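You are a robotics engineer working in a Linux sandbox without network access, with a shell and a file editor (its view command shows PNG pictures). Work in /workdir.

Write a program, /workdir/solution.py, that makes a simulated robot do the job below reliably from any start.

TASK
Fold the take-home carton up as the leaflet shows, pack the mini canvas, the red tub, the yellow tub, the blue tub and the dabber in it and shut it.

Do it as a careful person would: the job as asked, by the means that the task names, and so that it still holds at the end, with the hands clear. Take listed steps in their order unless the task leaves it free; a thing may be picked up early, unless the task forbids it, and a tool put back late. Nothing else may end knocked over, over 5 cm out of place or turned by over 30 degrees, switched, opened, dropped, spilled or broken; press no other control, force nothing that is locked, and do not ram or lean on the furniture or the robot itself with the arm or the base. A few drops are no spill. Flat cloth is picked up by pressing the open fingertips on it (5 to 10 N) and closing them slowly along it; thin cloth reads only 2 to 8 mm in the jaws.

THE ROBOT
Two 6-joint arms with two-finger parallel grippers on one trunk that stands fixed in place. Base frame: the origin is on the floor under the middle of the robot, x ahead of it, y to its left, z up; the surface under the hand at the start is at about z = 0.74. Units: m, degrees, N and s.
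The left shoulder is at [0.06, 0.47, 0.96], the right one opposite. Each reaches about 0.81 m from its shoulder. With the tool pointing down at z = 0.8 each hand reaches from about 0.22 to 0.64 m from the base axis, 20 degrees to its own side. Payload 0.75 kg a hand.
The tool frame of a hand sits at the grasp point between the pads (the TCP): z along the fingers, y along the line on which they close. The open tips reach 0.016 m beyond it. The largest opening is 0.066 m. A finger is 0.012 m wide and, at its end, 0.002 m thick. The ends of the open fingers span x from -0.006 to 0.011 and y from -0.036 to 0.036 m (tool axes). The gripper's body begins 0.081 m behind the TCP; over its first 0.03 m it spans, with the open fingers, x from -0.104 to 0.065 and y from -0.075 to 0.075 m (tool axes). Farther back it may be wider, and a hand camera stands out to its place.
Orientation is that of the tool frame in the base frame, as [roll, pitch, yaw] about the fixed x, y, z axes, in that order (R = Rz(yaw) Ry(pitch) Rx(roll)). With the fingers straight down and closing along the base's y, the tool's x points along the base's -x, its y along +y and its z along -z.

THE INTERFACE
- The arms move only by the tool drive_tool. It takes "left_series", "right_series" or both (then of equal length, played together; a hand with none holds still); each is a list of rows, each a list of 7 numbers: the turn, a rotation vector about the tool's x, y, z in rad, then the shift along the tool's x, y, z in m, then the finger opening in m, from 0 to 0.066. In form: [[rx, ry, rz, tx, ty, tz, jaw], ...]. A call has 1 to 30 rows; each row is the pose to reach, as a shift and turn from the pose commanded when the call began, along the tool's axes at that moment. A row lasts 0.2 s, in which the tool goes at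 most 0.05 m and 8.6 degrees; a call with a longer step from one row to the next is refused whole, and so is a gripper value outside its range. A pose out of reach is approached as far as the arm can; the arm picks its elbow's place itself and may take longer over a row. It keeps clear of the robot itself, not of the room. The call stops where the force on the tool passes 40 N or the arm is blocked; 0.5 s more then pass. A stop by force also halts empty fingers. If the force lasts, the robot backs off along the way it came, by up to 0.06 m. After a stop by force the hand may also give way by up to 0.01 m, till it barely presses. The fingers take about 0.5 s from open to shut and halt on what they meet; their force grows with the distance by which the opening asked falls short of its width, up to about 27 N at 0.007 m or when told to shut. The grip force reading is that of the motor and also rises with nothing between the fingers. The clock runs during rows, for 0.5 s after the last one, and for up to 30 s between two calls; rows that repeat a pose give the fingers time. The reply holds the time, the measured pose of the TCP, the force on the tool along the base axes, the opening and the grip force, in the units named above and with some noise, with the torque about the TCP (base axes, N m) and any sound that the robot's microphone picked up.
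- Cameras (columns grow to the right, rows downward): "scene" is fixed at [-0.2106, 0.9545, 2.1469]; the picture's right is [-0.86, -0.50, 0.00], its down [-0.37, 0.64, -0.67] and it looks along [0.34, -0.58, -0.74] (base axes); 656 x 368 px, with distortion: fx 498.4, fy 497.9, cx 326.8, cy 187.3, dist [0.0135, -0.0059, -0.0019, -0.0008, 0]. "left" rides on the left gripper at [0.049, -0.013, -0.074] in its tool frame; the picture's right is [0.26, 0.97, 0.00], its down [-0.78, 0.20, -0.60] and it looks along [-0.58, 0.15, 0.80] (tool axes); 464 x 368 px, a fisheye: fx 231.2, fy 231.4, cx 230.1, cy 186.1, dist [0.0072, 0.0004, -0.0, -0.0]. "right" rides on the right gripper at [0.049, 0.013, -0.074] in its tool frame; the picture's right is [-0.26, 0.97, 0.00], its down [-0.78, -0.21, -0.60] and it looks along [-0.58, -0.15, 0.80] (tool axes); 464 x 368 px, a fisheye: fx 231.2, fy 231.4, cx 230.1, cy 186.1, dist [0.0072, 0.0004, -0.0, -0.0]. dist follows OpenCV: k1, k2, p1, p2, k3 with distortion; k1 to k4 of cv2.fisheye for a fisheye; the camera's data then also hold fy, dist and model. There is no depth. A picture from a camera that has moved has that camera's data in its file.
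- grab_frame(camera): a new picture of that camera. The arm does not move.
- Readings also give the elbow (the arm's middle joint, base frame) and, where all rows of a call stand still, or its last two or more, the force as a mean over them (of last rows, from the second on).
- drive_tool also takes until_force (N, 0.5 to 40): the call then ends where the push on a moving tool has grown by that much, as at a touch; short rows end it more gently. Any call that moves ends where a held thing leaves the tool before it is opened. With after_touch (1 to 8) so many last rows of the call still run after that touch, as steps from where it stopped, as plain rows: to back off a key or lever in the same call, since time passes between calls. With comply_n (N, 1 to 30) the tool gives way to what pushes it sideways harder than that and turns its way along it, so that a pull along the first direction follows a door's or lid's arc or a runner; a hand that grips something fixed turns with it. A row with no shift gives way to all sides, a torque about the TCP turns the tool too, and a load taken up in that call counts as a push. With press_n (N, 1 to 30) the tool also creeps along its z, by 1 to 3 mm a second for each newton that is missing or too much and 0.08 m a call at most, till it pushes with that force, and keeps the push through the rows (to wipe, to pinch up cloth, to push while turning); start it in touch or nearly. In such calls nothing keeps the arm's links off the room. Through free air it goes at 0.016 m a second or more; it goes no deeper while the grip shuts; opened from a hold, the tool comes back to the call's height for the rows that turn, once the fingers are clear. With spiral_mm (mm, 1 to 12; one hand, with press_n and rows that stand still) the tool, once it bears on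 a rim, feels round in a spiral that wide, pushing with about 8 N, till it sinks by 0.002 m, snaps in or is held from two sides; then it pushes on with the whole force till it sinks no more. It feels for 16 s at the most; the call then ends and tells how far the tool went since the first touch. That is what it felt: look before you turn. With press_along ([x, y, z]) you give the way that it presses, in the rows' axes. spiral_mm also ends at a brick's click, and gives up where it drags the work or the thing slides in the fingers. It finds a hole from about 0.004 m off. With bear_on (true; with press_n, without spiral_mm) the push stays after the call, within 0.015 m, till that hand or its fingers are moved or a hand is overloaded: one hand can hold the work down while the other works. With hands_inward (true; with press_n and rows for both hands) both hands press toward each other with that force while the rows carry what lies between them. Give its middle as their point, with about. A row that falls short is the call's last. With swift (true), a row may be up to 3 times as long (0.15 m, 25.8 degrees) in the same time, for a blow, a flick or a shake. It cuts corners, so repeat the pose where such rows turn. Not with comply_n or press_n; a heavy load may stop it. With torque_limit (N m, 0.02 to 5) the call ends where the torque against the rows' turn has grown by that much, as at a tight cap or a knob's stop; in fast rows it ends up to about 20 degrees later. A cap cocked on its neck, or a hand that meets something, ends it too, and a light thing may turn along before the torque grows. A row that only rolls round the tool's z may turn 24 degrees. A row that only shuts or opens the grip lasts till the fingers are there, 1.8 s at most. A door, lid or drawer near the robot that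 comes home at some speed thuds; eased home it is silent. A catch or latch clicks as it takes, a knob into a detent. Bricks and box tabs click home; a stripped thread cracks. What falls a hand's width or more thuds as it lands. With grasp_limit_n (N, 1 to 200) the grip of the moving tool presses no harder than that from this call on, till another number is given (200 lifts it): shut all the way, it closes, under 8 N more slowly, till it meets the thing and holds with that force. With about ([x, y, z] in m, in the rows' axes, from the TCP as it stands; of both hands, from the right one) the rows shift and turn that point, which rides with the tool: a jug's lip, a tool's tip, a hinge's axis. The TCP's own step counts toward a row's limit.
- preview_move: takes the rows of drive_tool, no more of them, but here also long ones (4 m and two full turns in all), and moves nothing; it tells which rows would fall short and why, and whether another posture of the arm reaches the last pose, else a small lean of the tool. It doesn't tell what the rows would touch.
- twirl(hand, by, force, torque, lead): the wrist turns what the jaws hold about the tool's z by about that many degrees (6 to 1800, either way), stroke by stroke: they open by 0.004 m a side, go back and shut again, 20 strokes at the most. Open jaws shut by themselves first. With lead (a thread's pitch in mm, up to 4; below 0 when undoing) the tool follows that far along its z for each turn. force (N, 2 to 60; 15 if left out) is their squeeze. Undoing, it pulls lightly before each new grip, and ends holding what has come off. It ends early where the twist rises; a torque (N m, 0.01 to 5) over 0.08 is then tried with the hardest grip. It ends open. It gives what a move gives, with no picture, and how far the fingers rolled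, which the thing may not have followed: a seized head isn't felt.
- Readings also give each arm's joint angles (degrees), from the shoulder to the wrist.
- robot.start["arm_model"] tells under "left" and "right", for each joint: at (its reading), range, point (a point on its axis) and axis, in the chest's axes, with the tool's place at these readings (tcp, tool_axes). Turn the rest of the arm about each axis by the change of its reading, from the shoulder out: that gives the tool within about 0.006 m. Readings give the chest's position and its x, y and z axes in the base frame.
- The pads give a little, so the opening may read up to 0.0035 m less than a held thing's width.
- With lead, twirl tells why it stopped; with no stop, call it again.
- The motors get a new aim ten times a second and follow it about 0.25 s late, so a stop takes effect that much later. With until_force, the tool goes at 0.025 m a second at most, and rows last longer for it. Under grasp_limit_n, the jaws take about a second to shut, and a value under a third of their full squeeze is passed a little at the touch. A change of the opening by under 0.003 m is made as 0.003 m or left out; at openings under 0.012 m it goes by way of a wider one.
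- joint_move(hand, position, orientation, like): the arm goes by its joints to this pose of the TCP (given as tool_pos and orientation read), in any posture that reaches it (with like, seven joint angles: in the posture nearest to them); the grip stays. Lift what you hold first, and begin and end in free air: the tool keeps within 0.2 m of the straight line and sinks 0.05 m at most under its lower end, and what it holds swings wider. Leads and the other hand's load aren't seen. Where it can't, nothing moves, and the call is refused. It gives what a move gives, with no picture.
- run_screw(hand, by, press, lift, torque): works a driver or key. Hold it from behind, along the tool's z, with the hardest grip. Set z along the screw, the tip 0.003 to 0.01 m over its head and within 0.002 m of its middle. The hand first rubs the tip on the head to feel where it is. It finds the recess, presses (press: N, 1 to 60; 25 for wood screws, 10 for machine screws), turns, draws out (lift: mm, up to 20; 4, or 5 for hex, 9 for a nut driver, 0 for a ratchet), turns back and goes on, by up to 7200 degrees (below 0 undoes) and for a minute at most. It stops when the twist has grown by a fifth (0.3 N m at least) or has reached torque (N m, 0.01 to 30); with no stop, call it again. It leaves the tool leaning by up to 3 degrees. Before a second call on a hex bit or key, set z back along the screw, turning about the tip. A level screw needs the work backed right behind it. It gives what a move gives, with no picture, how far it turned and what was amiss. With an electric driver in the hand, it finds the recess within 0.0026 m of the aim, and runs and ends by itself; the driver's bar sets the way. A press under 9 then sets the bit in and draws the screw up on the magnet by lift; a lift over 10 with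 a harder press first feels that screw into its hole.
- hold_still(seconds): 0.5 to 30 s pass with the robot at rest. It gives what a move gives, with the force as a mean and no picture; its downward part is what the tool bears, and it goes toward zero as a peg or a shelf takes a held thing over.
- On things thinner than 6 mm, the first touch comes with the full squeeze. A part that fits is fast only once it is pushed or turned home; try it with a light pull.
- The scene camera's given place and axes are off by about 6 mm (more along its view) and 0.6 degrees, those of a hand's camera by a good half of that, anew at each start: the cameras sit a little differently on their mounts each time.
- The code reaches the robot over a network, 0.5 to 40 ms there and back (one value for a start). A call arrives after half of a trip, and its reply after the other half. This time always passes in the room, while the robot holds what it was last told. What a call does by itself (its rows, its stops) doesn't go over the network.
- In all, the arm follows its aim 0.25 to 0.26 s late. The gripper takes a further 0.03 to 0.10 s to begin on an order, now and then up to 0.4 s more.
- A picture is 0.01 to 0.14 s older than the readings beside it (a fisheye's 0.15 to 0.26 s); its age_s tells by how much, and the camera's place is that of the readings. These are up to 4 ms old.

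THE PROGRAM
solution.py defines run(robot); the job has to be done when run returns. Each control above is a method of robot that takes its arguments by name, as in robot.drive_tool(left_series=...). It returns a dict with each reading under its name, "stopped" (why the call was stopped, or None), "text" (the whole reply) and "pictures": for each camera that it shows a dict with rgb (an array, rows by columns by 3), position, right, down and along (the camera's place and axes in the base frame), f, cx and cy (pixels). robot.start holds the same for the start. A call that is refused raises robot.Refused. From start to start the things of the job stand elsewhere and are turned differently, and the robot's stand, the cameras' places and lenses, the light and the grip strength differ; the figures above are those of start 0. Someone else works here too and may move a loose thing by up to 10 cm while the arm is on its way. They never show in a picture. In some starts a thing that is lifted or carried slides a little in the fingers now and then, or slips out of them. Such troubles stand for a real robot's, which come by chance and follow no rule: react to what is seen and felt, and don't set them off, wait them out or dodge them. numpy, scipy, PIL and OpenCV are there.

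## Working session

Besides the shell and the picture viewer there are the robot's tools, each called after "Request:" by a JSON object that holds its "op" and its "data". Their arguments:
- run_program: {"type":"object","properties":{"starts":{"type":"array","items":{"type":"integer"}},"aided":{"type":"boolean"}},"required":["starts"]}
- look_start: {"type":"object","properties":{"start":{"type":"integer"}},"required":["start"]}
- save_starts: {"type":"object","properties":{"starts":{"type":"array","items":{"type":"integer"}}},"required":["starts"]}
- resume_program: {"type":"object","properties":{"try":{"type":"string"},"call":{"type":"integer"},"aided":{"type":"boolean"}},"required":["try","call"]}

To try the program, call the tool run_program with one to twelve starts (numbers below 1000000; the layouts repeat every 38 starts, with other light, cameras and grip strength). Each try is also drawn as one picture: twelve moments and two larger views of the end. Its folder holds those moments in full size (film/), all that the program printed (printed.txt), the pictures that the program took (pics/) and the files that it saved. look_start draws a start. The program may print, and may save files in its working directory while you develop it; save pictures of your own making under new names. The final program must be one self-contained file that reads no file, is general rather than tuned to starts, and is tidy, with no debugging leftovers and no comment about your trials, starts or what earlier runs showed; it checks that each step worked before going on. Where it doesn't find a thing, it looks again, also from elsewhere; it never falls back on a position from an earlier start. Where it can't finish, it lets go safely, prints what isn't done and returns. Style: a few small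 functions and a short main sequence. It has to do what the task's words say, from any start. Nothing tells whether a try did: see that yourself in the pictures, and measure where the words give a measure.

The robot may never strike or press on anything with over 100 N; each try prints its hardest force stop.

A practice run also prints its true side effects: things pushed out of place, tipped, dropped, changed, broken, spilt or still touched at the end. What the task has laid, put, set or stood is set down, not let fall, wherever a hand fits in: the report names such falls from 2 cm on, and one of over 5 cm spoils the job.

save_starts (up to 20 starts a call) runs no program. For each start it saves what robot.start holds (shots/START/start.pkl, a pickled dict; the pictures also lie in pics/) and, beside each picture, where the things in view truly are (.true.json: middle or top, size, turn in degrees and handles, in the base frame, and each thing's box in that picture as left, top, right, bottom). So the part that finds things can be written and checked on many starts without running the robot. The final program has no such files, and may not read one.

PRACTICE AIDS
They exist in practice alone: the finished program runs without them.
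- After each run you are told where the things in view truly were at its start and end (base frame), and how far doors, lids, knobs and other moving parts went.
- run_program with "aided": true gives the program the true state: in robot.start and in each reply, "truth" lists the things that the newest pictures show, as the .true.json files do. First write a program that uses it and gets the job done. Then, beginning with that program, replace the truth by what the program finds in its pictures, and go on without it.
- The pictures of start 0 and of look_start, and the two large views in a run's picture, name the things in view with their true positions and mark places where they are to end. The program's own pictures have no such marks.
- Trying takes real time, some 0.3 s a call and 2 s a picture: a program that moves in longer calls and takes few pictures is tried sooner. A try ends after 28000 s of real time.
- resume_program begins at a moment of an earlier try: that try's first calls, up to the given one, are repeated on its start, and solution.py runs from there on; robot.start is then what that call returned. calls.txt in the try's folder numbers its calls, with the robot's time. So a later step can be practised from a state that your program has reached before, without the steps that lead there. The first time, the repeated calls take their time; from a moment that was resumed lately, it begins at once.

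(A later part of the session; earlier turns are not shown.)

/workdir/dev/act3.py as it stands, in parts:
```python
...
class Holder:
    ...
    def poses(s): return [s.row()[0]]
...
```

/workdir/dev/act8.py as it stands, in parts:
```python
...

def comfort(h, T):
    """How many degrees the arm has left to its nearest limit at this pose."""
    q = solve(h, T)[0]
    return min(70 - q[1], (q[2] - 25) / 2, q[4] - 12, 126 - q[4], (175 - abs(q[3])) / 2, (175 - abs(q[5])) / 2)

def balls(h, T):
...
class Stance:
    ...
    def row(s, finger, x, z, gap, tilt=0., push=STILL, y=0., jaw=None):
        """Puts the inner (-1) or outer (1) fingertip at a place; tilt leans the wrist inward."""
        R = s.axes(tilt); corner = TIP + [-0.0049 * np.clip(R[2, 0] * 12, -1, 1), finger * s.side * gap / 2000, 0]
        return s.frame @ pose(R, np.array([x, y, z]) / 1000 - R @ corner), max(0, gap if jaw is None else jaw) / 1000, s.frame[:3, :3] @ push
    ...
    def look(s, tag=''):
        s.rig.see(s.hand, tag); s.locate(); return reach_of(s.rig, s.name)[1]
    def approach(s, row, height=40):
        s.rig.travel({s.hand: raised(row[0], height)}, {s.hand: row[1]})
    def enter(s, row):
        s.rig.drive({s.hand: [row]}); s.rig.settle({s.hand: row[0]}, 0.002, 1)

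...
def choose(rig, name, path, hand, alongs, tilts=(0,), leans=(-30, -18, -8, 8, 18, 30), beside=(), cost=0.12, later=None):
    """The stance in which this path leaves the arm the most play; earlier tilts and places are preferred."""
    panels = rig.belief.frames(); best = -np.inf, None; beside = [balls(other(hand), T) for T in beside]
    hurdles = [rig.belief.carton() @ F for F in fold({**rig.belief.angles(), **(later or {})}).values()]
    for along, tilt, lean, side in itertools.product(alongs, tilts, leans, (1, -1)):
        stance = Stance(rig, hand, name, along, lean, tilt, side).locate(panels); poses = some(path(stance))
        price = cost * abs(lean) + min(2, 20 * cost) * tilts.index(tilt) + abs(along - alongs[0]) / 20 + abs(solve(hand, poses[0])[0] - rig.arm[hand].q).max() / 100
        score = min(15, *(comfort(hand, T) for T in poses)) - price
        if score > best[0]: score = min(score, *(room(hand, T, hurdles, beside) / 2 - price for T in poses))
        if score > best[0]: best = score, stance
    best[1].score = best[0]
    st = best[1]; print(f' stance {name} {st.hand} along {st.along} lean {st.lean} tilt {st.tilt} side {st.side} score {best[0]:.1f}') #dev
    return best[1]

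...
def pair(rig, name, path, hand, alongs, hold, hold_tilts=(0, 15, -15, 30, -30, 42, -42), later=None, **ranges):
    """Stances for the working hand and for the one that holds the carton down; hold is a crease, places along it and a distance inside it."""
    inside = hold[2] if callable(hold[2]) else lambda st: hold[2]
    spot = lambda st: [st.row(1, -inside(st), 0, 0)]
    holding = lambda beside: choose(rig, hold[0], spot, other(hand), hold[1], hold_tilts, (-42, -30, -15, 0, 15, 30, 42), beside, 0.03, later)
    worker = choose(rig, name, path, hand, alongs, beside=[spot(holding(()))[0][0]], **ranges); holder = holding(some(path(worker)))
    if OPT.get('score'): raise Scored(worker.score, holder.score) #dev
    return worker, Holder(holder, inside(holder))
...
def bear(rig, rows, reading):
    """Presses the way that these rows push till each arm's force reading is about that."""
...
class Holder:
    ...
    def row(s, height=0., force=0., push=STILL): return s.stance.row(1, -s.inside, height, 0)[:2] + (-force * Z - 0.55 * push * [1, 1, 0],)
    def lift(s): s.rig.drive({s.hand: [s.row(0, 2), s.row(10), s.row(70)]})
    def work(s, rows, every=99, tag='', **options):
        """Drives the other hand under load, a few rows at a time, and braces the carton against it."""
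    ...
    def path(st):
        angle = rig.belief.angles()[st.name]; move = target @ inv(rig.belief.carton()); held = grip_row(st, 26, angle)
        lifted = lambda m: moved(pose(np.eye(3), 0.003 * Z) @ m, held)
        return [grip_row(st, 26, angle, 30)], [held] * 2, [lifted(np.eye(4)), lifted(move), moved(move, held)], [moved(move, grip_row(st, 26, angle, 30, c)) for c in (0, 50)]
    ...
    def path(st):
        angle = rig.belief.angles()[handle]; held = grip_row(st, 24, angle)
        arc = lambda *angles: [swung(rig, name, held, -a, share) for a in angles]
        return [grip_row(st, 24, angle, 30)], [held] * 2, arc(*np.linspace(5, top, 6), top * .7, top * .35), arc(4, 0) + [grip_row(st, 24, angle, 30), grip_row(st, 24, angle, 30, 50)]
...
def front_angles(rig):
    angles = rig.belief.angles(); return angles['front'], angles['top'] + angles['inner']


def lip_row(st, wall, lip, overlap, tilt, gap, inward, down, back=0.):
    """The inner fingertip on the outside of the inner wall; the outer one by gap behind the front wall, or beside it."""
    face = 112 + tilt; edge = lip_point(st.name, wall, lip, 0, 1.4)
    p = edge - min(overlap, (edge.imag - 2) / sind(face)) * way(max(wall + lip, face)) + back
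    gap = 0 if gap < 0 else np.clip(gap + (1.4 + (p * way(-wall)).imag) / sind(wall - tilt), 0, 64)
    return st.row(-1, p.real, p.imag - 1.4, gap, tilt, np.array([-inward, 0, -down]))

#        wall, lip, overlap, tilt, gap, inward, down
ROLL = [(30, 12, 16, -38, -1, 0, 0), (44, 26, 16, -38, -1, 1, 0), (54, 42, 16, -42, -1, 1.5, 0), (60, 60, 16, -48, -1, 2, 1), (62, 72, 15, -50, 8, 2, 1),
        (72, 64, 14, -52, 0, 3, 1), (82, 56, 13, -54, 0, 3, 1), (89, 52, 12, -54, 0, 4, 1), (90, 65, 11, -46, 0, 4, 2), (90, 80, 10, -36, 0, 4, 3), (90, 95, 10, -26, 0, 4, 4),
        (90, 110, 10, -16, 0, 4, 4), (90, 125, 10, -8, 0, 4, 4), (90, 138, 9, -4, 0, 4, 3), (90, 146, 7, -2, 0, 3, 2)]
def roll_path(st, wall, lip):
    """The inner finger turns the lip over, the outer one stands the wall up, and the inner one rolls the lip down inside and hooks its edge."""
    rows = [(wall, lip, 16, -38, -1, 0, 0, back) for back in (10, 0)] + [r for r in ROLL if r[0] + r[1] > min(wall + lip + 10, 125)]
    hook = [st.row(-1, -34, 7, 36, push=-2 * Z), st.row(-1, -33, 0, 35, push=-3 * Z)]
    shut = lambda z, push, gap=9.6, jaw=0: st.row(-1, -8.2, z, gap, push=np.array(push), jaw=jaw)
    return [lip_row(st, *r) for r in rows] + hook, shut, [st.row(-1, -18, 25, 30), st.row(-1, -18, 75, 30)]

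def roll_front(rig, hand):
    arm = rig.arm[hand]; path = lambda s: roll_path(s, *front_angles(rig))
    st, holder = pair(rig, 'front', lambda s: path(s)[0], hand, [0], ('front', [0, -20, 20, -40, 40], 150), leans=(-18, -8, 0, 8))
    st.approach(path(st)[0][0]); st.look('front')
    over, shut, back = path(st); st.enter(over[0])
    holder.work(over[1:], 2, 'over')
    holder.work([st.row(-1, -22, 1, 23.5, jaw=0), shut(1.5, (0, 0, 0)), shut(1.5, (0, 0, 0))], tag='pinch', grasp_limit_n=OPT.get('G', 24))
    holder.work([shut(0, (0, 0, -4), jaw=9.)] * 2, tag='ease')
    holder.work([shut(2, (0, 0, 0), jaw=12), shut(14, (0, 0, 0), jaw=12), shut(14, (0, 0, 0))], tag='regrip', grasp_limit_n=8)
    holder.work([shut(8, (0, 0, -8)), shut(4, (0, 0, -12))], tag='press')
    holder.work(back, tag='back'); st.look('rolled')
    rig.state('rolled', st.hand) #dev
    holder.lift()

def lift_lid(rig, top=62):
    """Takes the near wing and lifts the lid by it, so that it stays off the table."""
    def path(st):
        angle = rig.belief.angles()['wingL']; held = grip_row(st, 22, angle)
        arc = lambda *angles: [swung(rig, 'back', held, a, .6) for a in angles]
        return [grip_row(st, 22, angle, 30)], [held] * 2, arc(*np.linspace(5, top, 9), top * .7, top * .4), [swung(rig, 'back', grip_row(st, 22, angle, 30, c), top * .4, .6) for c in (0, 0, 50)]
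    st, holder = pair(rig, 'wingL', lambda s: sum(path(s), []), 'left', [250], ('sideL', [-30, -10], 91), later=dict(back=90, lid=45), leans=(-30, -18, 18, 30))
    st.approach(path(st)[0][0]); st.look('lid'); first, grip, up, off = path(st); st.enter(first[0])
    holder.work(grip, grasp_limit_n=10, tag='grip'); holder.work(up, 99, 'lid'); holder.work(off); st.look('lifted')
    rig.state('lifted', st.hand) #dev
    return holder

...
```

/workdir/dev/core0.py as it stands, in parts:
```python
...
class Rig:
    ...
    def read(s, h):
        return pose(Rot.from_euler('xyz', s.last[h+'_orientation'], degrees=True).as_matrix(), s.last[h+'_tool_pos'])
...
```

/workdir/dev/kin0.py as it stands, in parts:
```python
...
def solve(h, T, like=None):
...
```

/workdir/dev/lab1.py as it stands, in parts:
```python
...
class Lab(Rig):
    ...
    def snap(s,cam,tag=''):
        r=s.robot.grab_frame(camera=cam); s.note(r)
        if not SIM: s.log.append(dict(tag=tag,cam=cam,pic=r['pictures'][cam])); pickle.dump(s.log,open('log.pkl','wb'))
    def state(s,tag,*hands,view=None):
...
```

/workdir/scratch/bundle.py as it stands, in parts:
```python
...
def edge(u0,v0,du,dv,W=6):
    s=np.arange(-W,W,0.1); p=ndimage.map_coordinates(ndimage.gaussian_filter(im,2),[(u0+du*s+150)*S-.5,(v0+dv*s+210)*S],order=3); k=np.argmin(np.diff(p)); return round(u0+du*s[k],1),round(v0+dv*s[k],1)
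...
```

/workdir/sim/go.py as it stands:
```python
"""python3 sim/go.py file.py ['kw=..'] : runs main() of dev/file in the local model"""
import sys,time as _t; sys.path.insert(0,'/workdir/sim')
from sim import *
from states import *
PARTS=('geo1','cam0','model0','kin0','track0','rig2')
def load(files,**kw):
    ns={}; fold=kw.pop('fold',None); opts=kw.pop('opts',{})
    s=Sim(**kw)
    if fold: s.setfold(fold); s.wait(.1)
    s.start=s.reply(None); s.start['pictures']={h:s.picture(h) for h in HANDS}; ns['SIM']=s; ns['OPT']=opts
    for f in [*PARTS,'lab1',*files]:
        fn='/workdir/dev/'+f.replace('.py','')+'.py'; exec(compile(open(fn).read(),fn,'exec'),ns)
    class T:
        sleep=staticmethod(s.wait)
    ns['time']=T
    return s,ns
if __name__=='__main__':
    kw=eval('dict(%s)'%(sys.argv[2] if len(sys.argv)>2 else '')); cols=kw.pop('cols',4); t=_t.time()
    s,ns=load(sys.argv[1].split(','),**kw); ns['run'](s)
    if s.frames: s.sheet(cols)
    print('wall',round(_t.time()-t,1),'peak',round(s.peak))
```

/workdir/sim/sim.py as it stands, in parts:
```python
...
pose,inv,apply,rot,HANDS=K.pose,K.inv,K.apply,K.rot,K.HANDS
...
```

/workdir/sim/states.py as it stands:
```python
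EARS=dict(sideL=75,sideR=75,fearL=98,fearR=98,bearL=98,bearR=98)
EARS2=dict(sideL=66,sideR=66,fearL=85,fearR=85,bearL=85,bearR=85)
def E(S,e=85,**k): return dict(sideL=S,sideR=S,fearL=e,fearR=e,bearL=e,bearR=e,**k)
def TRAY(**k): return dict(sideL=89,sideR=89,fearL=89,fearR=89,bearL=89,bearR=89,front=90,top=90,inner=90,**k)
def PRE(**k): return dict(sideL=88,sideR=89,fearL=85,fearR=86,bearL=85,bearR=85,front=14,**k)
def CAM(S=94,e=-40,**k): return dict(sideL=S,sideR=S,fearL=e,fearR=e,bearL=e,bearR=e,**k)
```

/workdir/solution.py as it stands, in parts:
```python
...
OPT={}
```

```bash
cd /workdir && cat dev/geo1.py dev/cam0.py dev/model0.py dev/kin0.py dev/track0.py
```

```text
import itertools
import time
import cv2
import numpy as np
from scipy.spatial import ConvexHull
from scipy.spatial.transform import Rotation as Rot

HANDS = ('left', 'right')
def unit(v):
    v = np.asarray(v, float); return v / np.linalg.norm(v)
def rot(axis, deg): return cv2.Rodrigues(unit(axis) * np.radians(deg))[0]
def pose(R, p):
    T = np.eye(4); T[:3, :3] = R; T[:3, 3] = p; return T
def inv(T): return pose(T[:3, :3].T, -T[:3, :3].T @ T[:3, 3])
def apply(T, p): return np.asarray(p) @ T[:3, :3].T + T[:3, 3]
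def aim(z, y):
    z = unit(z); y = unit(np.asarray(y, float) - z * np.dot(y, z)); return np.column_stack([np.cross(y, z), y, z])
def turn_between(A, B): return Rot.from_matrix(B[:3, :3] @ A[:3, :3].T).as_rotvec()
def sind(a): return np.sin(np.radians(a))
def cosd(a): return np.cos(np.radians(a))
class Cam:
    """A picture with its lens and its place (camera to base)."""
    def __init__(s, pic):
        s.rgb = pic['rgb']; s.fish = pic.get('model') == 'fisheye'
        s.f = np.array([pic['f'], pic.get('fy', pic['f'])]); s.c = np.array([pic['cx'], pic['cy']])
        s.k = np.zeros(5); d = np.asarray(pic.get('dist', []), float); s.k[:len(d)] = d
        R = np.column_stack([pic['right'], pic['down'], pic['along']])
        s.T = pose(Rot.from_matrix(R).as_matrix(), pic['position'])
    def lens(s, q):
        q = np.asarray(q, float); k = s.k
        if s.fish:
            r = np.hypot(q[..., 0], q[..., 1]) + 1e-12; t = np.arctan2(r, q[..., 2]); t2 = t * t
            xy = q[..., :2] * (t * (1 + t2 * (k[0] + t2 * (k[1] + t2 * (k[2] + t2 * k[3])))) / r)[..., None]
        else:
            z = np.maximum(q[..., 2], 1e-3); x, y = q[..., 0] / z, q[..., 1] / z; r2 = np.minimum(x * x + y * y, 3)
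            g = 1 + r2 * (k[0] + r2 * (k[1] + r2 * k[4]))
            xy = np.stack([x * g + 2 * k[2] * x * y + k[3] * (r2 + 2 * x * x), y * g + k[2] * (r2 + 2 * y * y) + 2 * k[3] * x * y], -1)
        return xy * s.f + s.c
    def project(s, p, T=None):
        return s.lens(apply(inv(s.T if T is None else T), p))
    def ray(s, uv):
        xy = (np.asarray(uv, float) - s.c) / s.f; g = xy.copy()
        for _ in range(8):
            if s.fish:
                t = np.linalg.norm(g, axis=-1, keepdims=True) + 1e-12
                q = np.concatenate([g / t * np.sin(t), np.cos(t)], -1)
            else: q = np.concatenate([g, np.ones_like(g[..., :1])], -1)
            g = g + xy - (s.lens(q) - s.c) / s.f
        return q / np.linalg.norm(q, axis=-1, keepdims=True)
    def on_plane(s, uv, z, T=None):
        T = s.T if T is None else T; d = s.ray(uv) @ T[:3, :3].T
        return T[:3, 3] + d * ((z - T[2, 3]) / d[..., 2])[..., None]
from scipy import ndimage
from scipy.spatial import ConvexHull
TABLE_Z = 0.74
CARD = 0.0028
def _mirror(half): return half + [(-u, v) for u, v in half[::-1]]
def _blank():
    """name: (parent, point on the crease, crease axis, outline), in mm on the flat blank."""
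    P = {'base': (None, (0, 0), (1, 0), _mirror([(91.5, -96.5), (91.5, 96.5)])),
         'front': ('base', (0, -96.5), (-1, 0), _mirror([(93.6, -144.7), (93.6, -96.5)])),
         'top': ('front', (0, -144.7), (-1, 0), _mirror([(89.7, -151.5), (90, -144.7)])),
         'inner': ('top', (0, -151.5), (-1, 0), _mirror([(32.5, -196.1), (35, -199), (66, -199), (68.5, -196.1), (86.6, -196.1), (89.7, -151.5)])),
         'back': ('base', (0, 96.5), (1, 0), _mirror([(92, 96.5), (92, 144.5)])),
         'lid': ('back', (0, 144.5), (1, 0), _mirror([(86.7, 144.5), (86.7, 327.7)])),
         'flap': ('lid', (0, 327.7), (1, 0), _mirror([(81.5, 327.7), (69.5, 366.4)]))}
    for n, s in (('L', -1), ('R', 1)):
        f = lambda pts: [(s * u, v) for u, v in pts][::s]
        P['side' + n] = ('base', (s * 91.5, 0), (0, -s), f([(91.5, -93.3), (140, -93.3), (140, 93.3), (91.5, 93.3)]))
        P['fear' + n] = ('side' + n, (0, -93.3), (-1, 0), f([(95.3, -152), (128, -152), (138.1, -133), (138.1, -93.3), (95.3, -93.3)]))
        P['bear' + n] = ('side' + n, (0, 93.3), (1, 0), f([(95.3, 93.3), (138.1, 93.3), (138.1, 128), (128, 147.1), (95.3, 147.1)]))
        P['wing' + n] = ('lid', (s * 86.7, 0), (0, -s), f([(86.7, 149.2), (97, 152.4), (107, 160.6), (117, 173.6), (127.3, 193), (127.3, 304.5), (86.7, 320.2)]))
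    return {n: (p, np.array([*h, 0]) / 1000 + [0, 0, CARD / 2], np.array([*a, 0.]), np.array(o) / 1000) for n, (p, h, a, o) in P.items()}
PANELS = _blank()
SLOTS = [np.array([(s * 33, -92.1), (s * 69.5, -92.1), (s * 69.5, -87.3), (s * 33, -87.3)][::s]) / 1000 for s in (-1, 1)]

def fold(angles):
    """Each panel's place in the carton's frame at these crease angles."""
    F = {'base': np.eye(4)}
    for n, (parent, h, axis, _) in PANELS.items():
        if parent:
            R = rot(axis, angles.get(n, 0.)); F[n] = F[parent] @ pose(R, h - R @ h)
    return F

def inside(poly, q):
    a, b = poly, np.roll(poly, -1, 0); x, y = q[:, :1], q[:, 1:2]
    cross = ((a[:, 1] > y) != (b[:, 1] > y)) & (x < (b[:, 0] - a[:, 0]) * (y - a[:, 1]) / (b[:, 1] - a[:, 1] + 1e-12) + a[:, 0])
    return cross.sum(1) % 2 == 1

def rim_points(step=0.004):
    """Points on the blank's cut outline: panel, place, outward normal."""
    out = []
    for n, (_, _, _, o) in PANELS.items():
        for a, b in zip(o, np.roll(o, -1, 0)):
            L = np.linalg.norm(b - a); d = (b - a) / L; k = int(L / step)
            for t in (np.arange(k) + .5) / max(k, 1):
                out.append((n, a + (b - a) * t, np.array([d[1], -d[0]])))
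    names, p, nrm = (np.array(x) for x in zip(*out))
    gap = np.ones(len(p))
    for off in (0.006, 0.001):
        for _, _, _, o in PANELS.values(): gap[inside(o, p + off * nrm)] = off
    return names, p, nrm, gap
SHOULDER = {'left': np.array([0.06, 0.47, 0.96]), 'right': np.array([0.06, -0.47, 0.96])}
UPPER, KINK, FORE, HAND = np.hypot(0.3, 0.06), np.degrees(np.arctan(0.2)), 0.3, 0.1997
X, Y, Z = np.eye(3)
TOOL = np.array([[0, 0, 1], [0, 1, 0], [-1, 0, 0.]])
def joints_of(h, reading):
    q = np.delete(np.array(reading[h + '_joint angles'], float), 2)
    return q * ([-1, 1, 1, -1, 1, -1] if h == 'left' else 1)
def chain(h, q):
    """Tool pose, and each joint's point and axis."""
    R0 = rot(Z, q[0]); s = SHOULDER[h]
    e = s + R0 @ rot(Y, q[1] + KINK) @ Z * UPPER
    R2 = R0 @ rot(Y, q[1] + q[2] - 90); w = e + R2[:, 0] * FORE
    R3 = R2 @ rot(X, q[3]); R5 = R3 @ rot(Y, q[4]) @ rot(X, q[5])
    return pose(R5 @ TOOL, w + R5[:, 0] * HAND), np.array([s, s, e, w, w, w]), np.array([Z, R0[:, 1], R0[:, 1], R2[:, 0], R3[:, 1], R5[:, 0]])
def solve(h, T, like=None):
    d = T[:3, 3] - HAND * T[:3, 2] - SHOULDER[h]; L = np.linalg.norm(d)
    q0 = np.degrees(np.arctan2(d[1], d[0]))
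    bend = np.degrees(np.arccos(np.clip((L * L - UPPER ** 2 - FORE ** 2) / (2 * UPPER * FORE), -1, 1)))
    lean = np.degrees(np.arctan2(np.hypot(d[0], d[1]), d[2]) - np.arctan2(FORE * np.sin(np.radians(bend)), UPPER + FORE * np.cos(np.radians(bend))))
    q1, q2 = lean - KINK, bend + KINK
    M = (rot(Z, q0) @ rot(Y, q1 + q2 - 90)).T @ T[:3, :3] @ TOOL.T
    q4 = np.degrees(np.arccos(np.clip(M[0, 0], -1, 1))); q3 = np.degrees(np.arctan2(M[1, 0], -M[2, 0])); q5 = np.degrees(np.arctan2(M[0, 1], M[0, 2]))
    q = np.array([q0, q1, q2, q3, q4, q5])
    if like is not None and like[4] < 0: q[3:] = (q3 + 360) % 360 - 180, -q4, (q5 + 360) % 360 - 180
    return q, L
NAMES = list(PANELS)
HINGES = NAMES[1:]
def _lineage(n): return [] if n == 'base' else _lineage(PANELS[n][0]) + [n]
MOVED_BY = np.array([[j in _lineage(n) for j in HINGES] for n in NAMES])
def _edges(step=0.005):
    """Points along the panels' borders: panel, place, outward normal, and the panel creased on there (or -1)."""
    out = []
    for i, n in enumerate(NAMES):
        for o in [PANELS[n][3]] + ([s[::-1] for s in SLOTS] if n == 'base' else []):
            for a, b in zip(o, np.roll(o, -1, 0)):
                L = np.linalg.norm(b - a); m = np.array([(b - a)[1], -(b - a)[0]]) / L; k = round(L / step)
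                for t in (np.arange(k) + .5) / max(k, 1):
                    p = a + (b - a) * t
                    near = [j for j, c in enumerate(NAMES) if j != i and inside(PANELS[c][3], (p + 0.0005 * m)[None])[0]]
                    if not near or near[0] > i:
                        out += [(i, (*p, z), (*m, 0), near[0] if near else -1) for z in (0, CARD)]
    return [np.array(c) for c in zip(*out)]
E_PANEL, E_POINT, E_OUT, E_CREASE = _edges()
def _hull(o):
    v = o[ConvexHull(o).vertices]; d = np.roll(v, -1, 0) - v; m = np.c_[d[:, 1], -d[:, 0]] / np.linalg.norm(d, axis=1)[:, None]
    return m, (m * v).sum(1)
HULLS = [_hull(PANELS[n][3]) for n in NAMES]

def panel_hits(F, eye, points):
    """For each panel, where the line of sight to each point meets it (1 is at the point), or inf."""
    out = np.full((len(NAMES), len(points)), np.inf)
    for i, (m, c) in enumerate(HULLS):
        I = inv(F[i]); e = apply(I, eye); d = apply(I, points) - e
        for z in (0.0003, CARD - 0.0003):
            t = (z - e[2]) / np.where(abs(d[:, 2]) < 1e-9, 1e-9, d[:, 2])
            ok = (((e[:2] + d[:, :2] * t[:, None]) @ m.T - c).max(1) < -0.0003) & (t > 0)
            out[i] = np.minimum(out[i], np.where(ok, t, np.inf))
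    return out

def turned(T, w, d):
    return pose(Rot.from_rotvec(w).as_matrix() @ T[:3, :3], T[:3, 3] + d)

class Belief:
    """A Kalman filter over the carton's pose, its crease angles and the errors of both arms."""
    CARTON, ANGLES, ARM = slice(0, 6), slice(6, 20), {'left': slice(20, 29), 'right': slice(29, 38)}
    def __init__(s, C):
        s.C0 = C; s.x = np.zeros(38)
        arm = [*np.radians([.5, .6, .8, 2, 2, 2]), .002, .002, .002]
        s.P = np.diag(np.array([.002, .002, .05, .015, .015, .0002] + [.003] * 14 + arm * 2) ** 2)
    def carton(s, x=None):
        x = s.x if x is None else x; return turned(s.C0, x[:3], x[3:6])
    def angles(s): return dict(zip(HINGES, np.degrees(s.x[s.ANGLES])))
    def frames(s, x=None):
        x = s.x if x is None else x; F = fold(dict(zip(HINGES, np.degrees(x[s.ANGLES])))); C = s.carton(x)
        return np.array([C @ F[n] for n in NAMES])
    def reset(s, i, value, sd):
        s.x[i] = value; s.P[i, :] = s.P[:, i] = 0; s.P[i, i] = sd ** 2
    def expect(s, name, deg, sd): s.reset(6 + HINGES.index(name), np.radians(deg), np.radians(sd))
    def loosen(s, part, sd): s.P[part, part] += np.diag(np.square(sd))
    def shaken(s, shift, turn, tilt=0.):
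        """The carton may have slid, turned and tipped by about this much (m, degrees)."""
        s.C0 = s.carton(); s.x[:6] = 0
        s.loosen(s.CARTON, [*np.radians([tilt, tilt, turn]), shift, shift, np.radians(tilt) * .08])
    def level(s):
        C = s.carton(); s.C0 = pose(rot(Z, np.degrees(np.arctan2(C[1, 0], C[0, 0]))), [*C[:2, 3], TABLE_Z]); s.x[:6] = 0
        for i, sd in ((0, .002), (1, .002), (5, .0002)): s.reset(i, 0, sd)
    @staticmethod
    def arm_jacobian(h, q):
        T, P, A = chain(h, q)
        return np.block([[A.T, np.zeros((3, 3))], [np.cross(A, T[:3, 3] - P).T, np.eye(3)]])
    def true_tool(s, h, T, q, x=None, sign=1):
        e = sign * s.arm_jacobian(h, q) @ (s.x if x is None else x)[s.ARM[h]]; return turned(T, e[:3], e[3:])

    def sight(s, cam, h, T, q, mount, x):
        """The edges in view: pixel, normal, kind, and the normal shift's derivative by the state."""
        F = s.frames(x); tool = s.true_tool(h, T, q, x); eye = tool @ mount
        R = F[E_PANEL, :3, :3]; top = E_POINT[:, 2] > 0; crease = E_CREASE >= 0
        bend = np.where(crease, x[5 + E_CREASE], 0)
        local = E_POINT - E_OUT * (top * np.tan(np.clip(bend, 0, 2.1) / 2) * CARD / 2)[:, None]
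        p = np.einsum('nij,nj->ni', R, local) + F[E_PANEL, :3, 3]; m = np.einsum('nij,nj->ni', R, E_OUT)
        up = R[:, :, 2] * np.where(top, 1, -1)[:, None]; v = eye[:3, 3] - p; far = np.linalg.norm(v, axis=1)
        face, cut = (up * v).sum(1) / far > 0.05, (m * v).sum(1) / far > 0.05
        uv = cam.project(p, eye); H, W = cam.rgb.shape[:2]
        k = np.flatnonzero((face | cut & ~crease) & (uv > 3).all(1) & (uv < [W - 4, H - 4]).all(1) & (p[:, 2] > TABLE_Z - .02))
        hits = panel_hits(F, eye[:3, 3], p[k]); col = np.arange(len(k))
        hits[E_PANEL[k], col] = np.inf; hits[np.where(crease[k], E_CREASE[k], E_PANEL[k]), col] = np.inf
        first = hits.min(0); keep = first > 1 - 0.0005 / far[k]; k = k[keep]; backed = np.isfinite(first[keep])
        p, uv, face, cut, crease = p[k], uv[k], face[k], cut[k], crease[k]
        D = np.stack([(cam.project(p + 1e-4 * e, eye) - uv) / 1e-4 for e in np.eye(3)], -1)
        t = np.einsum('nij,nj->ni', D, np.cross(up[k], m[k])); size = np.linalg.norm(t, axis=1); t /= size[:, None]
        n = np.c_[t[:, 1], -t[:, 0]]; g = np.einsum('ni,nij->nj', n, D)
        flip = np.sign((g * np.where(face[:, None], m[k], up[k])).sum(1))[:, None]; n, g = n * flip, g * flip
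        kind = np.where(crease, np.where(abs(bend[k]) < .45, 3, 2), np.where(face, np.where(cut | ~backed, 0, 2), 1))
        band = np.where(cut, abs((g * up[k]).sum(1)) * CARD, 0)
        J = np.zeros((len(k), 38)); J[:, :3] = np.cross(p - F[0, :3, 3], g); J[:, 3:6] = g
        for j, name in enumerate(HINGES):
            J[:, 6 + j] = MOVED_BY[E_PANEL[k], j] * (np.cross(p - apply(F[j + 1], PANELS[name][1]), g) @ (F[j + 1, :3, :3] @ PANELS[name][2]))
        J[:, s.ARM[h]] = -np.c_[np.cross(p - tool[:3, 3], g), g] @ s.arm_jacobian(h, q)
        weight = np.clip(size * 0.005 / 4, 0, 1) * np.where((kind == 1) & (band < 2.5), 0, 1) * np.array([1, .5, .5, .25])[kind]
        k2 = weight > 0
        return uv[k2], n[k2], kind[k2], J[k2], weight[k2], E_PANEL[k][k2]

    @staticmethod
    def profiles(grey, blind, uv, n, kind, reach):
        """How strongly the picture shows each edge at each shift along its normal."""
        d = np.arange(-reach - 2, reach + 2.1, 0.5 if reach < 8 else 1.); step = round(1 / (d[1] - d[0]))
        def sample(img, side, border):
            w = (uv[:, None] + n[:, None] * d[None, :, None] + side * n[:, None, ::-1] * [1, -1]).astype(np.float32)
            return cv2.remap(img, w[..., 0], w[..., 1], cv2.INTER_LINEAR, borderValue=border)
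        g = sum(sample(grey, a, 0) for a in (-2, 0, 2)) / 3; a = 2 * step; mid = g[:, a:-a]
        fall = g[:, step:-3 * step] - g[:, 3 * step:-step]
        e = np.choose(kind[:, None], [fall, -fall, 1.5 * abs(fall), 3 * (np.minimum(g[:, :-2 * a], g[:, 2 * a:]) - mid)])
        hidden = sample(blind, 0, 1)[:, a:-a] > 0
        return d[a:-a], np.where(hidden, 0, np.clip(e, 0, None)), hidden[:, hidden.shape[1] // 2]

    def update(s, pic, h, T, q, mount):
        """Fits the model to a hand camera's picture. Returns the share of edges found, for each panel and in all."""
        cam = Cam(pic); view = (cam, h, T, q, mount)
        light = np.percentile(cam.rgb[..., 0], 90)
        blind = cv2.dilate(cv2.morphologyEx((cam.rgb.max(2) < 0.36 * light).astype(np.uint8), cv2.MORPH_OPEN, np.ones((6, 6))), np.ones((7, 7))).astype(np.float32)
        log = np.log(cam.rgb[..., 0].astype(np.float32) + 0.25 * light)
        x = s.x.copy(); info = np.linalg.inv(s.P); P = s.P
        for round_, keep in enumerate((1, .6, .35, .2, .12, .07, .04, 0, 0)):
            uv, n, kind, J, weight, panel = s.sight(*view, x)
            if len(uv) < 15: return {}, 0.
            sd = np.clip(keep * np.sqrt(((J @ s.P) * J).sum(1)), 0, 20) + 0.8
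            reach = int(min(40, 2.5 * np.percentile(sd, 90)))
            d, e, hidden = s.profiles(cv2.GaussianBlur(log, (0, 0), 0.6 + reach / 25), blind, uv, n, kind, reach)
            peak = (e >= np.roll(e, 1, 1)) & (e > np.roll(e, -1, 1)); peak[:, [0, -1]] = False
            like = peak * np.clip((e - 0.012) / 0.08, 0, 1) * (1 + e)
            lo, hi = np.roll(e, 1, 1), np.roll(e, -1, 1)
            at = d + (d[1] - d[0]) * np.clip((hi - lo) / (2 * (2 * e - lo - hi) + 1e-6), -.5, .5)
            dx = np.zeros(38)
            for _ in range(4):
                w = like * np.exp(-0.5 * ((at - (J @ dx)[:, None]) / sd[:, None]) ** 2)
                total = w.sum(1); r = (w * at).sum(1) / (total + 1e-9)
                w = weight * ~hidden * total / (total + 0.15) / (2 * sd) ** 2
                A = J.T @ (J * w[:, None]) + info
                dx = np.linalg.solve(A, J.T @ (w * r) - info @ (x - s.x))
            x += dx
        found = (total > 0.2) * weight * ~hidden; seen = weight * ~hidden * (kind < 2)
        share = {n: ((found * (kind < 2))[panel == i].sum(), seen[panel == i].sum()) for i, n in enumerate(NAMES)}
        s.debug = (uv, n, kind, hidden, total, r)
        s.fit = x, np.linalg.inv(A)
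        return share, (found * (kind < 2)).sum() / (seen.sum() + 5)
    def accept(s): s.x, s.P = s.fit[0], (s.fit[1] + s.fit[1].T) / 2
```

View /workdir/start0/pics/000_scene.png

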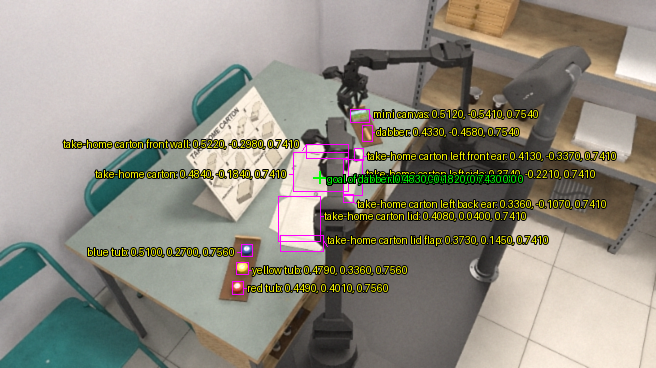

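```bash
cd /workdir && for s in 15 10; do echo "== $s"; awk '/== mark .* lip/{p=1} p' runs/031_start$s/log.txt | grep -v '^ see' | cut -c1-170 | tail -28; done; grep -n "def roll_path" -A22 dev/act6.py
```

```text
== 15
 stance front left along -40 lean 0 tilt 15 side 1 score 10.7
  bears 16.0 reads [-5.  8. 25.]
#399 over t=420.6 | r [-5 -181  44] e[0 -7 0] F[-1 -2 -5] gap 0.0/3 | hold 29 | front=25 top=8 inner=7 | [0.415, -0.066, 0.741] 0.0 0
#401 over t=421.8 | r [-7 -124  81] e[-1 2 4] F[-7 -4 2] gap 0.0/2 | hold 28 | front=68 sideR=86 fearR=87 | [0.416, -0.066, 0.741] 0.0 0
#403 over t=423.2 | r [-10 -111  54] e[-4 3 -4] F[1 -1 3] gap 43.5/0 | hold 28 | front=90 top=5 inner=4 fearL=90 fearR=90 | [0.416, -0.066, 0.741] 0.0 0
#405 over t=424.8 | r [-3 -96 61] e[3 -5 -0] F[-6 -8 4] gap 42.9/0 | hold 26 | top=16 inner=12 fearL=97 fearR=105 | [0.416, -0.066, 0.741] 0.0 0
#407 over t=426.0 | r [-3 -81 55] e[3 1 2] F[-1 -6 -3] gap 48.9/0 | hold 29 | top=45 sideL=83 fearL=102 fearR=114 | [0.416, -0.066, 0.741] 0.0 0
#409 over t=427.9 | r [-4 -77 43] e[2 1 -1] F[-3 -7 8] gap 46.2/1 | hold 28 | top=65 inner=25 sideL=85 fearR=104 | [0.416, -0.066, 0.741] 0.0 0
#411 over t=429.4 | r [-6 -80 31] e[-0 0 -3] F[-5 -9 8] gap 36.2/3 | hold 27 | inner=61 fearL=94 fearR=94 | [0.416, -0.066, 0.741] 0.0 0
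#413 over t=430.4 | r [-7 -86 20] e[-1 -0 0] F[-6 -12  8] gap 23.8/5 | hold 28 | top=69 inner=87 sideL=88 fearL=92 sideR=88 fearR=92 | [0.416, -0.066, 0.741] 0.0 0
#415 over t=431.7 | r [-7 -89  9] e[-1 0 -2] F[-2 -6 8] gap 17.3/4 | hold 27 | top=67 inner=102 fearL=90 fearR=90 | [0.416, -0.066, 0.741] 0.0 0
#417 pinch t=432.7 | r [-8 -93 14] e[-2  0 -11] F[14 6 -8] gap 8.6/15 | hold 30 | inner=112 | [0.416, -0.066, 0.743] 0.0 1
#419 back t=434.0 | r [-5 -95 80] e[-0 -2 1] F[0 0 -4] gap 29.7/0 | hold 26 | front=52 top=36 inner=57 fearL=88 fearR=86 | [0.415, -0.066, 0.741] 0.0 0
#420 rolled t=434.0 | r [-3 -95 80] e[-0 -2 1] F[0 0 -4] gap 29.7/0 | | [0.415, -0.066, 0.741] 0.0 0
== mark 421 front
Traceback (most recent call last):
  File "solution.py", line 502, in run
    try: main(g)
         ~~~~^^^
  File "solution.py", line 863, in main
    do('front',lambda:A('inner')>75,lambda:roll_front(g,'right'),None,1)
    ~~^^^^^^^^^^^^^^^^^^^^^^^^^^^^^^^^^^^^^^^^^^^^^^^^^^^^^^^^^^^^^^^^^^
  File "solution.py", line 848, in do
    assert done(),tag
           ~~~~^^
AssertionError: front

== mark 421 end
== 10
  bears 21.9 reads [  8. -13.  12.]
#304 over t=334.5 | r [-5 -178  45] e[3 -3 1] F[1 -0 -6] gap 0.0/0 | hold 16 | front=30 top=6 inner=5 | [0.421, -0.075, 0.741] 4.0 0
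#306 over t=335.7 | r [-7 -126  81] e[0 3 4] F[-7 -4 3] gap 0.0/0 | hold 13 | front=67 top=8 inner=7 sideL=84 fearL=86 fearR=87 | [0.421, -0.073, 0.741] 4.0 0
#308 over t=337.2 | r [-10 -112  52] e[-3 5 -5] F[0 -1 3] gap 43.3/0 | hold 16 | front=90 top=5 inner=4 fearL=90 fearR=90 | [0.421, -0.073, 0.741] 4.0 0
#310 over t=338.2 | r [-3 -99 62] e[3 -4 1] F[-7 -6 5] gap 43.0/0 | hold 16 | top=14 inner=11 | [0.421, -0.073, 0.741] 4.0 0
#312 over t=339.4 | r [-3 -87 54] e[3 -3 0] F[1 -5 -1] gap 48.8/0 | hold 16 | top=43 fearL=94 sideR=86 fearR=96 | [0.421, -0.073, 0.741] 4.0 0
#314 over t=341.3 | r [-8 -78 42] e[-2 3 -1] F[-6 -6 6] gap 46.0/1 | hold 15 | top=77 sideL=87 fearL=98 fearR=98 | [0.421, -0.073, 0.741] 4.0 0
#316 over t=342.8 | r [-9 -81 30] e[-3 3 -4] F[-6 -7 9] gap 34.7/1 | hold 15 | top=98 inner=26 sideL=90 fearL=93 sideR=90 fearR=93 | [0.421, -0.073, 0.741] 4.0 0
#318 over t=343.9 | r [-9 -85 23] e[-2 4 2] F[-3 -4 8] gap 26.4/6 | hold 16 | inner=49 | [0.421, -0.073, 0.741] 4.0 0
#320 over t=344.9 | r [-8 -86 18] e[-2 6 7] F[1 -0 16] gap 22.6/9 | hold 13 | inner=58 fearL=91 | [0.421, -0.073, 0.741] 4.0 0
#322 pinch t=345.9 | r [-9 -87 22] e[-6 7 -2] F[13  9 -10] gap 20.6/15 | hold 18 | front=89 top=97 inner=62 fearR=90 | [0.42, -0.075, 0.744] 3.0 1
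#324 back t=347.1 | r [-2 -100  83] e[0 -6 4] F[-1 0 -5] gap 30.5/0 | hold 18 | front=52 top=54 inner=29 fearL=88 fearR=88 | [0.419, -0.076, 0.741] 3.0 0
#325 rolled t=347.1 | r [-1 -101  84] e[0 -6 4] F[-1 0 -5] gap 30.5/0 | | [0.419, -0.076, 0.741] 3.0 0
   !! 326 left hand out of reach: row 5 (row 5: the arm is stretched; short by 0.022 m and 0.0 degrees)
== mark 326 front
Traceback (most recent call last):
  File "solution.py", line 502, in run
    try: main(g)
         ~~~~^^^
  File "solution.py", line 863, in main
    do('front',lambda:A('inner')>75,lambda:roll_front(g,'right'),None,1)
    ~~^^^^^^^^^^^^^^^^^^^^^^^^^^^^^^^^^^^^^^^^^^^^^^^^^^^^^^^^^^^^^^^^^^
  File "solution.py", line 848, in do
    assert done(),tag
           ~~~~^^
AssertionError: front

== mark 326 end
243:def roll_path(st, wall, lip):
244-    """The inner finger turns the lip over, the outer one stands the wall up, and the inner one rolls the lip down inside."""
245-    rows = [(wall, lip, 16, -38, -1, 0, 0, back) for back in (10, 0)] + [r for r in ROLL if r[0] + r[1] > min(wall + lip + 10, 125)]
246-    shut = st.row(-1, -8, 20, 9.5, push=-4 * X, jaw=0)
247-    return [lip_row(st, *r) for r in rows], [shut, shut], [st.row(-1, -18, 25, 30), st.row(-1, -18, 75, 30)]
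248-
249-def roll_front(rig, hand):
250-    st, holder = pair(rig, 'front', lambda s: sum(roll_path(s, *front_angles(rig)), []), hand, [0], ('front', [0, -20, 20, -40, 40], 140), leans=(-18, -8, 0, 8))
251-    st.approach(roll_path(st, *front_angles(rig))[0][0]); st.look('front')
252-    over, pinch, back = roll_path(st, *front_angles(rig)); st.enter(over[0])
253-    holder.work(over[1:], 2, 'over') and holder.work(pinch, tag='pinch', grasp_limit_n=16)
254-    holder.work(back, tag='back'); st.look('rolled')
255-    rig.state('rolled', st.hand) #dev
256-    holder.lift()
257-
258-def grip_row(st, radius, angle, gap=0., clear=0.):
259-    p = (radius + clear) * way(angle); return st.row(0, p.real, p.imag - 1.4, gap, angle - 90)
260-
261-def swung(rig, name, row, angle, share=1.):
262-    """A row carried round one of the base's creases; the hand turns by a share of the angle."""
263-    C = rig.belief.carton(); point, axis = apply(C, PANELS[name][1]), C[:3, :3] @ PANELS[name][2]; held = apply(row[0], TIP)
264-    R = rot(axis, angle * share) @ row[0][:3, :3]
265-    return pose(R, point + rot(axis, angle) @ (held - point) - R @ TIP), *row[1:]
```

```bash
cd /workdir && python3 sim/go.py act8,i3 "C=(.40,-.06,0),off=1,edge=.2,cols=6,mu_f=.55,fold=PRE(),opts=dict(log=1,view=dict(az=0,el=5,at=(0,-90,40),width=.2,size=(220,180)))" | cut -c1-200
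```

```text
 stance front left along 0 lean 0 tilt 15 side -1 score 13.8
 stance front right along 0 lean -18 tilt 0 side -1 score -2.4
 stance front left along -40 lean 0 tilt 15 side 1 score 10.8
 see left hold 0.89 err [-0.1 -0.4 -0.4] [ 1.3 -0.2 -1.1] off by [ 0.2 -0.4 -0.1]
  bears 14.6 reads [-4.  8. 25.]
 see right front 0.79 err [-1.3 -0.8  1.1] [ 0.  -0.9 -4.5] off by [0.1 0.3 0.1]
#11 over t=10.9 | r [-4 -178  43] e[1 -4 -1] F[-0 -1 -6] gap 0.0/16 | hold 24 | front=28 top=5 inner=5 sideL=88 fearL=85 bearL=85 sideR=89 fearR=86 bearR=85 | [0.4, -0.06, 0.741] 0 0
       r:p>inner[0,2,0] 
#13 over t=12.0 | r [-4 -125  79] e[1 1 2] F[-4 -6 5] gap 0.0/17 | hold 24 | front=68 fearL=87 fearR=88 | [0.4, -0.06, 0.741] 0 0
       r:m>inner[0,2,-1] 
#15 over t=12.9 | r [-6 -112  56] e[-1 2 -1] F[1 -2 5] gap 43.7/0 | hold 23 | front=89 fearL=90 fearR=90 | [0.4, -0.06, 0.742] 0 0
       r:p>inner[0,2,-1] 
#17 over t=13.8 | r [-6 -97 58] e[-1 -4 -3] F[-4 -9 5] gap 42.8/0 | hold 23 | top=21 inner=11 | [0.4, -0.059, 0.742] 0 0
       r:p>inner[1,5,0] front>fearL[0,3,0] front>fearR[0,3,0] 
#19 over t=14.9 | r [-5 -81 58] e[-0 3 4] F[-1 -5 -2] gap 50.4/0 | hold 23 | top=44 | [0.4, -0.058, 0.742] 0 0
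       r:p>inner[1,2,-3] r:m>front[0,3,-2] front>fearL[0,2,0] front>fearR[0,2,0] 
#21 over t=16.2 | r [-5 -77 45] e[-0 3 2] F[-3 -7 10] gap 46.0/2 | hold 23 | top=75 | [0.4, -0.058, 0.741] 0 0
       r:p>inner[0,1,-4] r:m>front[0,3,-2] front>fearL[0,1,0] front>fearR[0,1,0] top>fearL[0,0,-1] 
#23 over t=17.5 | r [-5 -79 36] e[0 3 3] F[-3 -6 12] gap 37.4/2 | hold 23 | top=93 inner=22 sideL=90 | [0.4, -0.058, 0.741] 0 0
       r:p>inner[0,0,-5] r:m>front[0,3,-2] front>fearL[0,1,0] front>fearR[0,1,0] top>fearL[0,0,-3] top>fearR[0,0,-3] 
#25 over t=18.4 | r [-5 -82 26] e[0 3 4] F[-3 -5 11] gap 30.9/3 | hold 23 | inner=45 | [0.4, -0.058, 0.742] 0 0
       r:p>inner[0,-2,-5] r:m>front[0,4,-2] top>fearL[0,0,-4] top>fearR[0,0,-4] 
#27 over t=19.3 | r [-7 -80  5] e[-3 3 0] F[-4 -2 13] gap 35.8/3 | hold 23 | front=86 top=81 inner=58 | [0.399, -0.058, 0.741] 0 0
       r:p>base[0,2,-11] r:p>inner[1,-5,0] r:m>front[1,3,1] inner>fearL[0,-3,-3] inner>fearR[0,-3,-3] 
#29 pinch t=20.4 | r [-6 -94  5] e[-1 1 -1] F[2 4 -6] gap 8.0/24 | hold 22 | front=89 top=68 inner=112 | [0.4, -0.059, 0.741] 0 0
       r:p>inner[1,-24,7] r:m>front[1,25,-9] base>inner[0,4,10] front>fearL[0,1,-1] front>fearR[0,1,-1] inner>fearL[0,-10,1] inner>fearR[0,-10,1] 
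#31 ease t=21.3 | r [-6 -93  5] e[-1 1 1] F[1 3 2] gap 9.6/2 | hold 22 | top=79 inner=100 | [0.4, -0.059, 0.742] 0 0
       r:p>base[0,0,-9] r:p>inner[0,-3,1] r:m>front[0,2,1] inner>fearL[0,-2,0] inner>fearR[0,-2,0] 
#33 regrip t=22.8 | r [-7 -93 12] e[-2 1 -6] F[4  5 -11] gap 10.4/8 | hold 22 | top=70 inner=108 | [0.4, -0.06, 0.742] 0 0
       r:p>inner[0,-9,2] r:m>front[0,7,4] base>inner[0,3,8] inner>fearL[0,-3,0] inner>fearR[0,-3,0] 
#35 press t=23.7 | r [-8 -93  5] e[-3 1 -4] F[-2 0 16] gap 10.3/8 | hold 22 | | [0.4, -0.06, 0.741] 0 0
       r:p>base[0,-2,-18] r:p>inner[0,-7,2] r:m>front[0,8,0] base>inner[0,2,7] inner>fearL[0,-3,-1] inner>fearR[0,-3,-1] 
#37 back t=25.0 | r [-4 -95 79] e[1 -1 0] F[-0 1 -6] gap 30.0/0 | hold 22 | | [0.4, -0.06, 0.742] 0 0
       base>inner[0,-4,10] inner>fearL[0,-3,0] inner>fearR[0,-3,0] 
 see right rolled 0.64 err [-0.8 -1.8  1.3] [ 3.1  0.6 -3.1] off by [-0.7 -0.1 -0.2]
#38 rolled t=25.2 | r [-4 -95 79] e[1 -1 0] F[-0 1 -6] gap 30.0/0 | | [0.4, -0.06, 0.741] 0 0
       l:p>base[1,-1,-14] l:m>base[1,-1,-6] base>inner[0,-4,10] inner>fearL[0,-3,0] inner>fearR[0,-3,0] 
== mark 39 end
wall 35.7 peak 25
```

```bash
cd /workdir && cp dev/act8.py dev/act9.py && python3 - <<'E'
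import re
p='dev/act9.py'; s=open(p).read()
a=s.index("#        wall, lip, overlap"); b=s.index("def lift_lid")
s=s[:a]+'''#        wall, lip, overlap, tilt, gap, inward, down
ROLL = [(30, 12, 16, -38, -1, 0, 0), (44, 26, 16, -38, -1, 1, 0), (54, 42, 16, -42, -1, 1.5, 0), (60, 60, 16, -48, -1, 2, 1), (62, 72, 15, -50, 8, 2, 1),
        (72, 64, 14, -52, 0, 3, 1), (82, 56, 13, -54, 0, 3, 1), (89, 52, 13, -54, 0, 4, 1), (90, 65, 16, -46, 0, 4, 3), (90, 80, 18, -38, 0, 3, 5), (90, 95, 19, -28, 0, 3, 6),
        (90, 110, 18, -16, 0, 2, 6), (90, 125, 15, -6, 0, 2, 6)]
def roll_path(st, wall, lip):
    """The inner finger turns the lip over, the outer one stands the wall up, and the inner one rolls the lip down inside and hooks its edge."""
    rows = [(wall, lip, 16, -38, -1, 0, 0, back) for back in (10, 0)] + [r for r in ROLL if r[0] + r[1] > min(wall + lip + 10, 125)]
    return [lip_row(st, *r) for r in rows] + [st.row(-1, -29.6, z, 31, push=np.array([-1, 0, -down]), jaw=30) for z, down in ((20, 6), (10, 6), (1, 4), (0, 3))]

def roll_front(rig, hand):
    arm = rig.arm[hand]; path = lambda s: roll_path(s, *front_angles(rig))
    st, holder = pair(rig, 'front', path, hand, [0], ('front', [0, -20, 20, -40, 40], 150), leans=(-18, -8, 0, 8))
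    st.approach(path(st)[0][0]); st.look('front')
    over = path(st); st.enter(over[0]); astride = lambda z, gap, down=0, jaw=None: st.row(0, -3.4, z, gap, push=-down * Z, jaw=jaw)
    holder.work(over[1:], 2, 'over')
    holder.work([st.row(-1, -22, 0, 23.5, push=-Z, jaw=0), astride(0, 9.6, 1, 0), astride(0, 9.6, 1, 0)], tag='pinch', grasp_limit_n=OPT.get('G', 22))
    holder.work([astride(0, 9.6, 4)] * 3, tag='ease')
    holder.work([astride(0, 24, 2), astride(4, 24), astride(58, 24), astride(58, 0), astride(56, 0)], tag='up'); st.look('up'); st.enter(astride(53, 0))
    holder.work([astride(49, 0, 4)], tag='touch'); bear(rig, {hand: astride(48, 0, 1)}, 30)
    rig.snap(hand); rig.state('pressed', st.hand) #dev
    holder.work([astride(50, 0), astride(85, 0)], tag='back'); st.look('rolled')
    rig.state('rolled', st.hand) #dev
    holder.lift()

'''+s[b:]
s=s.replace('''        score = min(15, *(comfort(hand, T) for T in poses)) - price
''','''        score = min(15, comfort(hand, poses)) - price
''').replace('''def comfort(h, T):
    """How many degrees the arm has left to its nearest limit at this pose."""
    q = solve(h, T)[0]
    return min(70 - q[1], (q[2] - 25) / 2, q[4] - 12, 126 - q[4], (175 - abs(q[3])) / 2, (175 - abs(q[5])) / 2)
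''','''def comfort(h, poses):
    """How many degrees the arm has left to its nearest limit on its way through these poses."""
    q = np.unwrap([solve(h, T)[0] for T in poses], period=360, axis=0).T
    return np.min([70 - q[1], (q[2] - 25) / 2, q[4] - 12, 126 - q[4], (175 - abs(q[3])) / 2, (175 - abs(q[5])) / 2])
''')
open(p,'w').write(s)
E
python3 sim/go.py act9,i3 "C=(.40,-.06,0),off=1,edge=.2,cols=6,mu_f=.55,fold=PRE(),opts=dict(log=1,view=dict(az=0,el=5,at=(0,-90,40),width=.2,size=(220,180)))" | cut -c1-200 | tail -32
```

```text
 stance front left along 0 lean 0 tilt 15 side -1 score 13.8
 stance front right along 0 lean -18 tilt 0 side -1 score -1.8
 stance front left along -40 lean 0 tilt 15 side 1 score 10.8
 see left hold 0.89 err [-0.1 -0.4 -0.4] [ 1.3 -0.2 -1.1] off by [ 0.2 -0.4 -0.1]
  bears 14.6 reads [-4.  8. 25.]
Traceback (most recent call last):
  File "/workdir/dev/lab1.py", line 89, in run
    try: main(g)
         ~~~~^^^
  File "/workdir/dev/i3.py", line 2, in main
    g.swing(PARK); OPT['log']=OPT.get('log',1); roll_front(g,'right')
                                                ~~~~~~~~~~^^^^^^^^^^^
  File "/workdir/dev/act9.py", line 313, in roll_front
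    st.approach(path(st)[0][0]); st.look('front')
    ~~~~~~~~~~~^^^^^^^^^^^^^^^^
  File "/workdir/dev/act9.py", line 61, in approach
    s.rig.travel({s.hand: raised(row[0], height)}, {s.hand: row[1]})
                          ~~~~~~^^^^^^^^^^^^^^^^
  File "/workdir/dev/act9.py", line 8, in raised
    def raised(T, mm): return pose(T[:3, :3], T[:3, 3] + Z * mm / 1000)
                                   ~^^^^^^^^
IndexError: too many indices for array: array is 1-dimensional, but 2 were indexed

== mark 6 end
wall 7.3 peak 23
```

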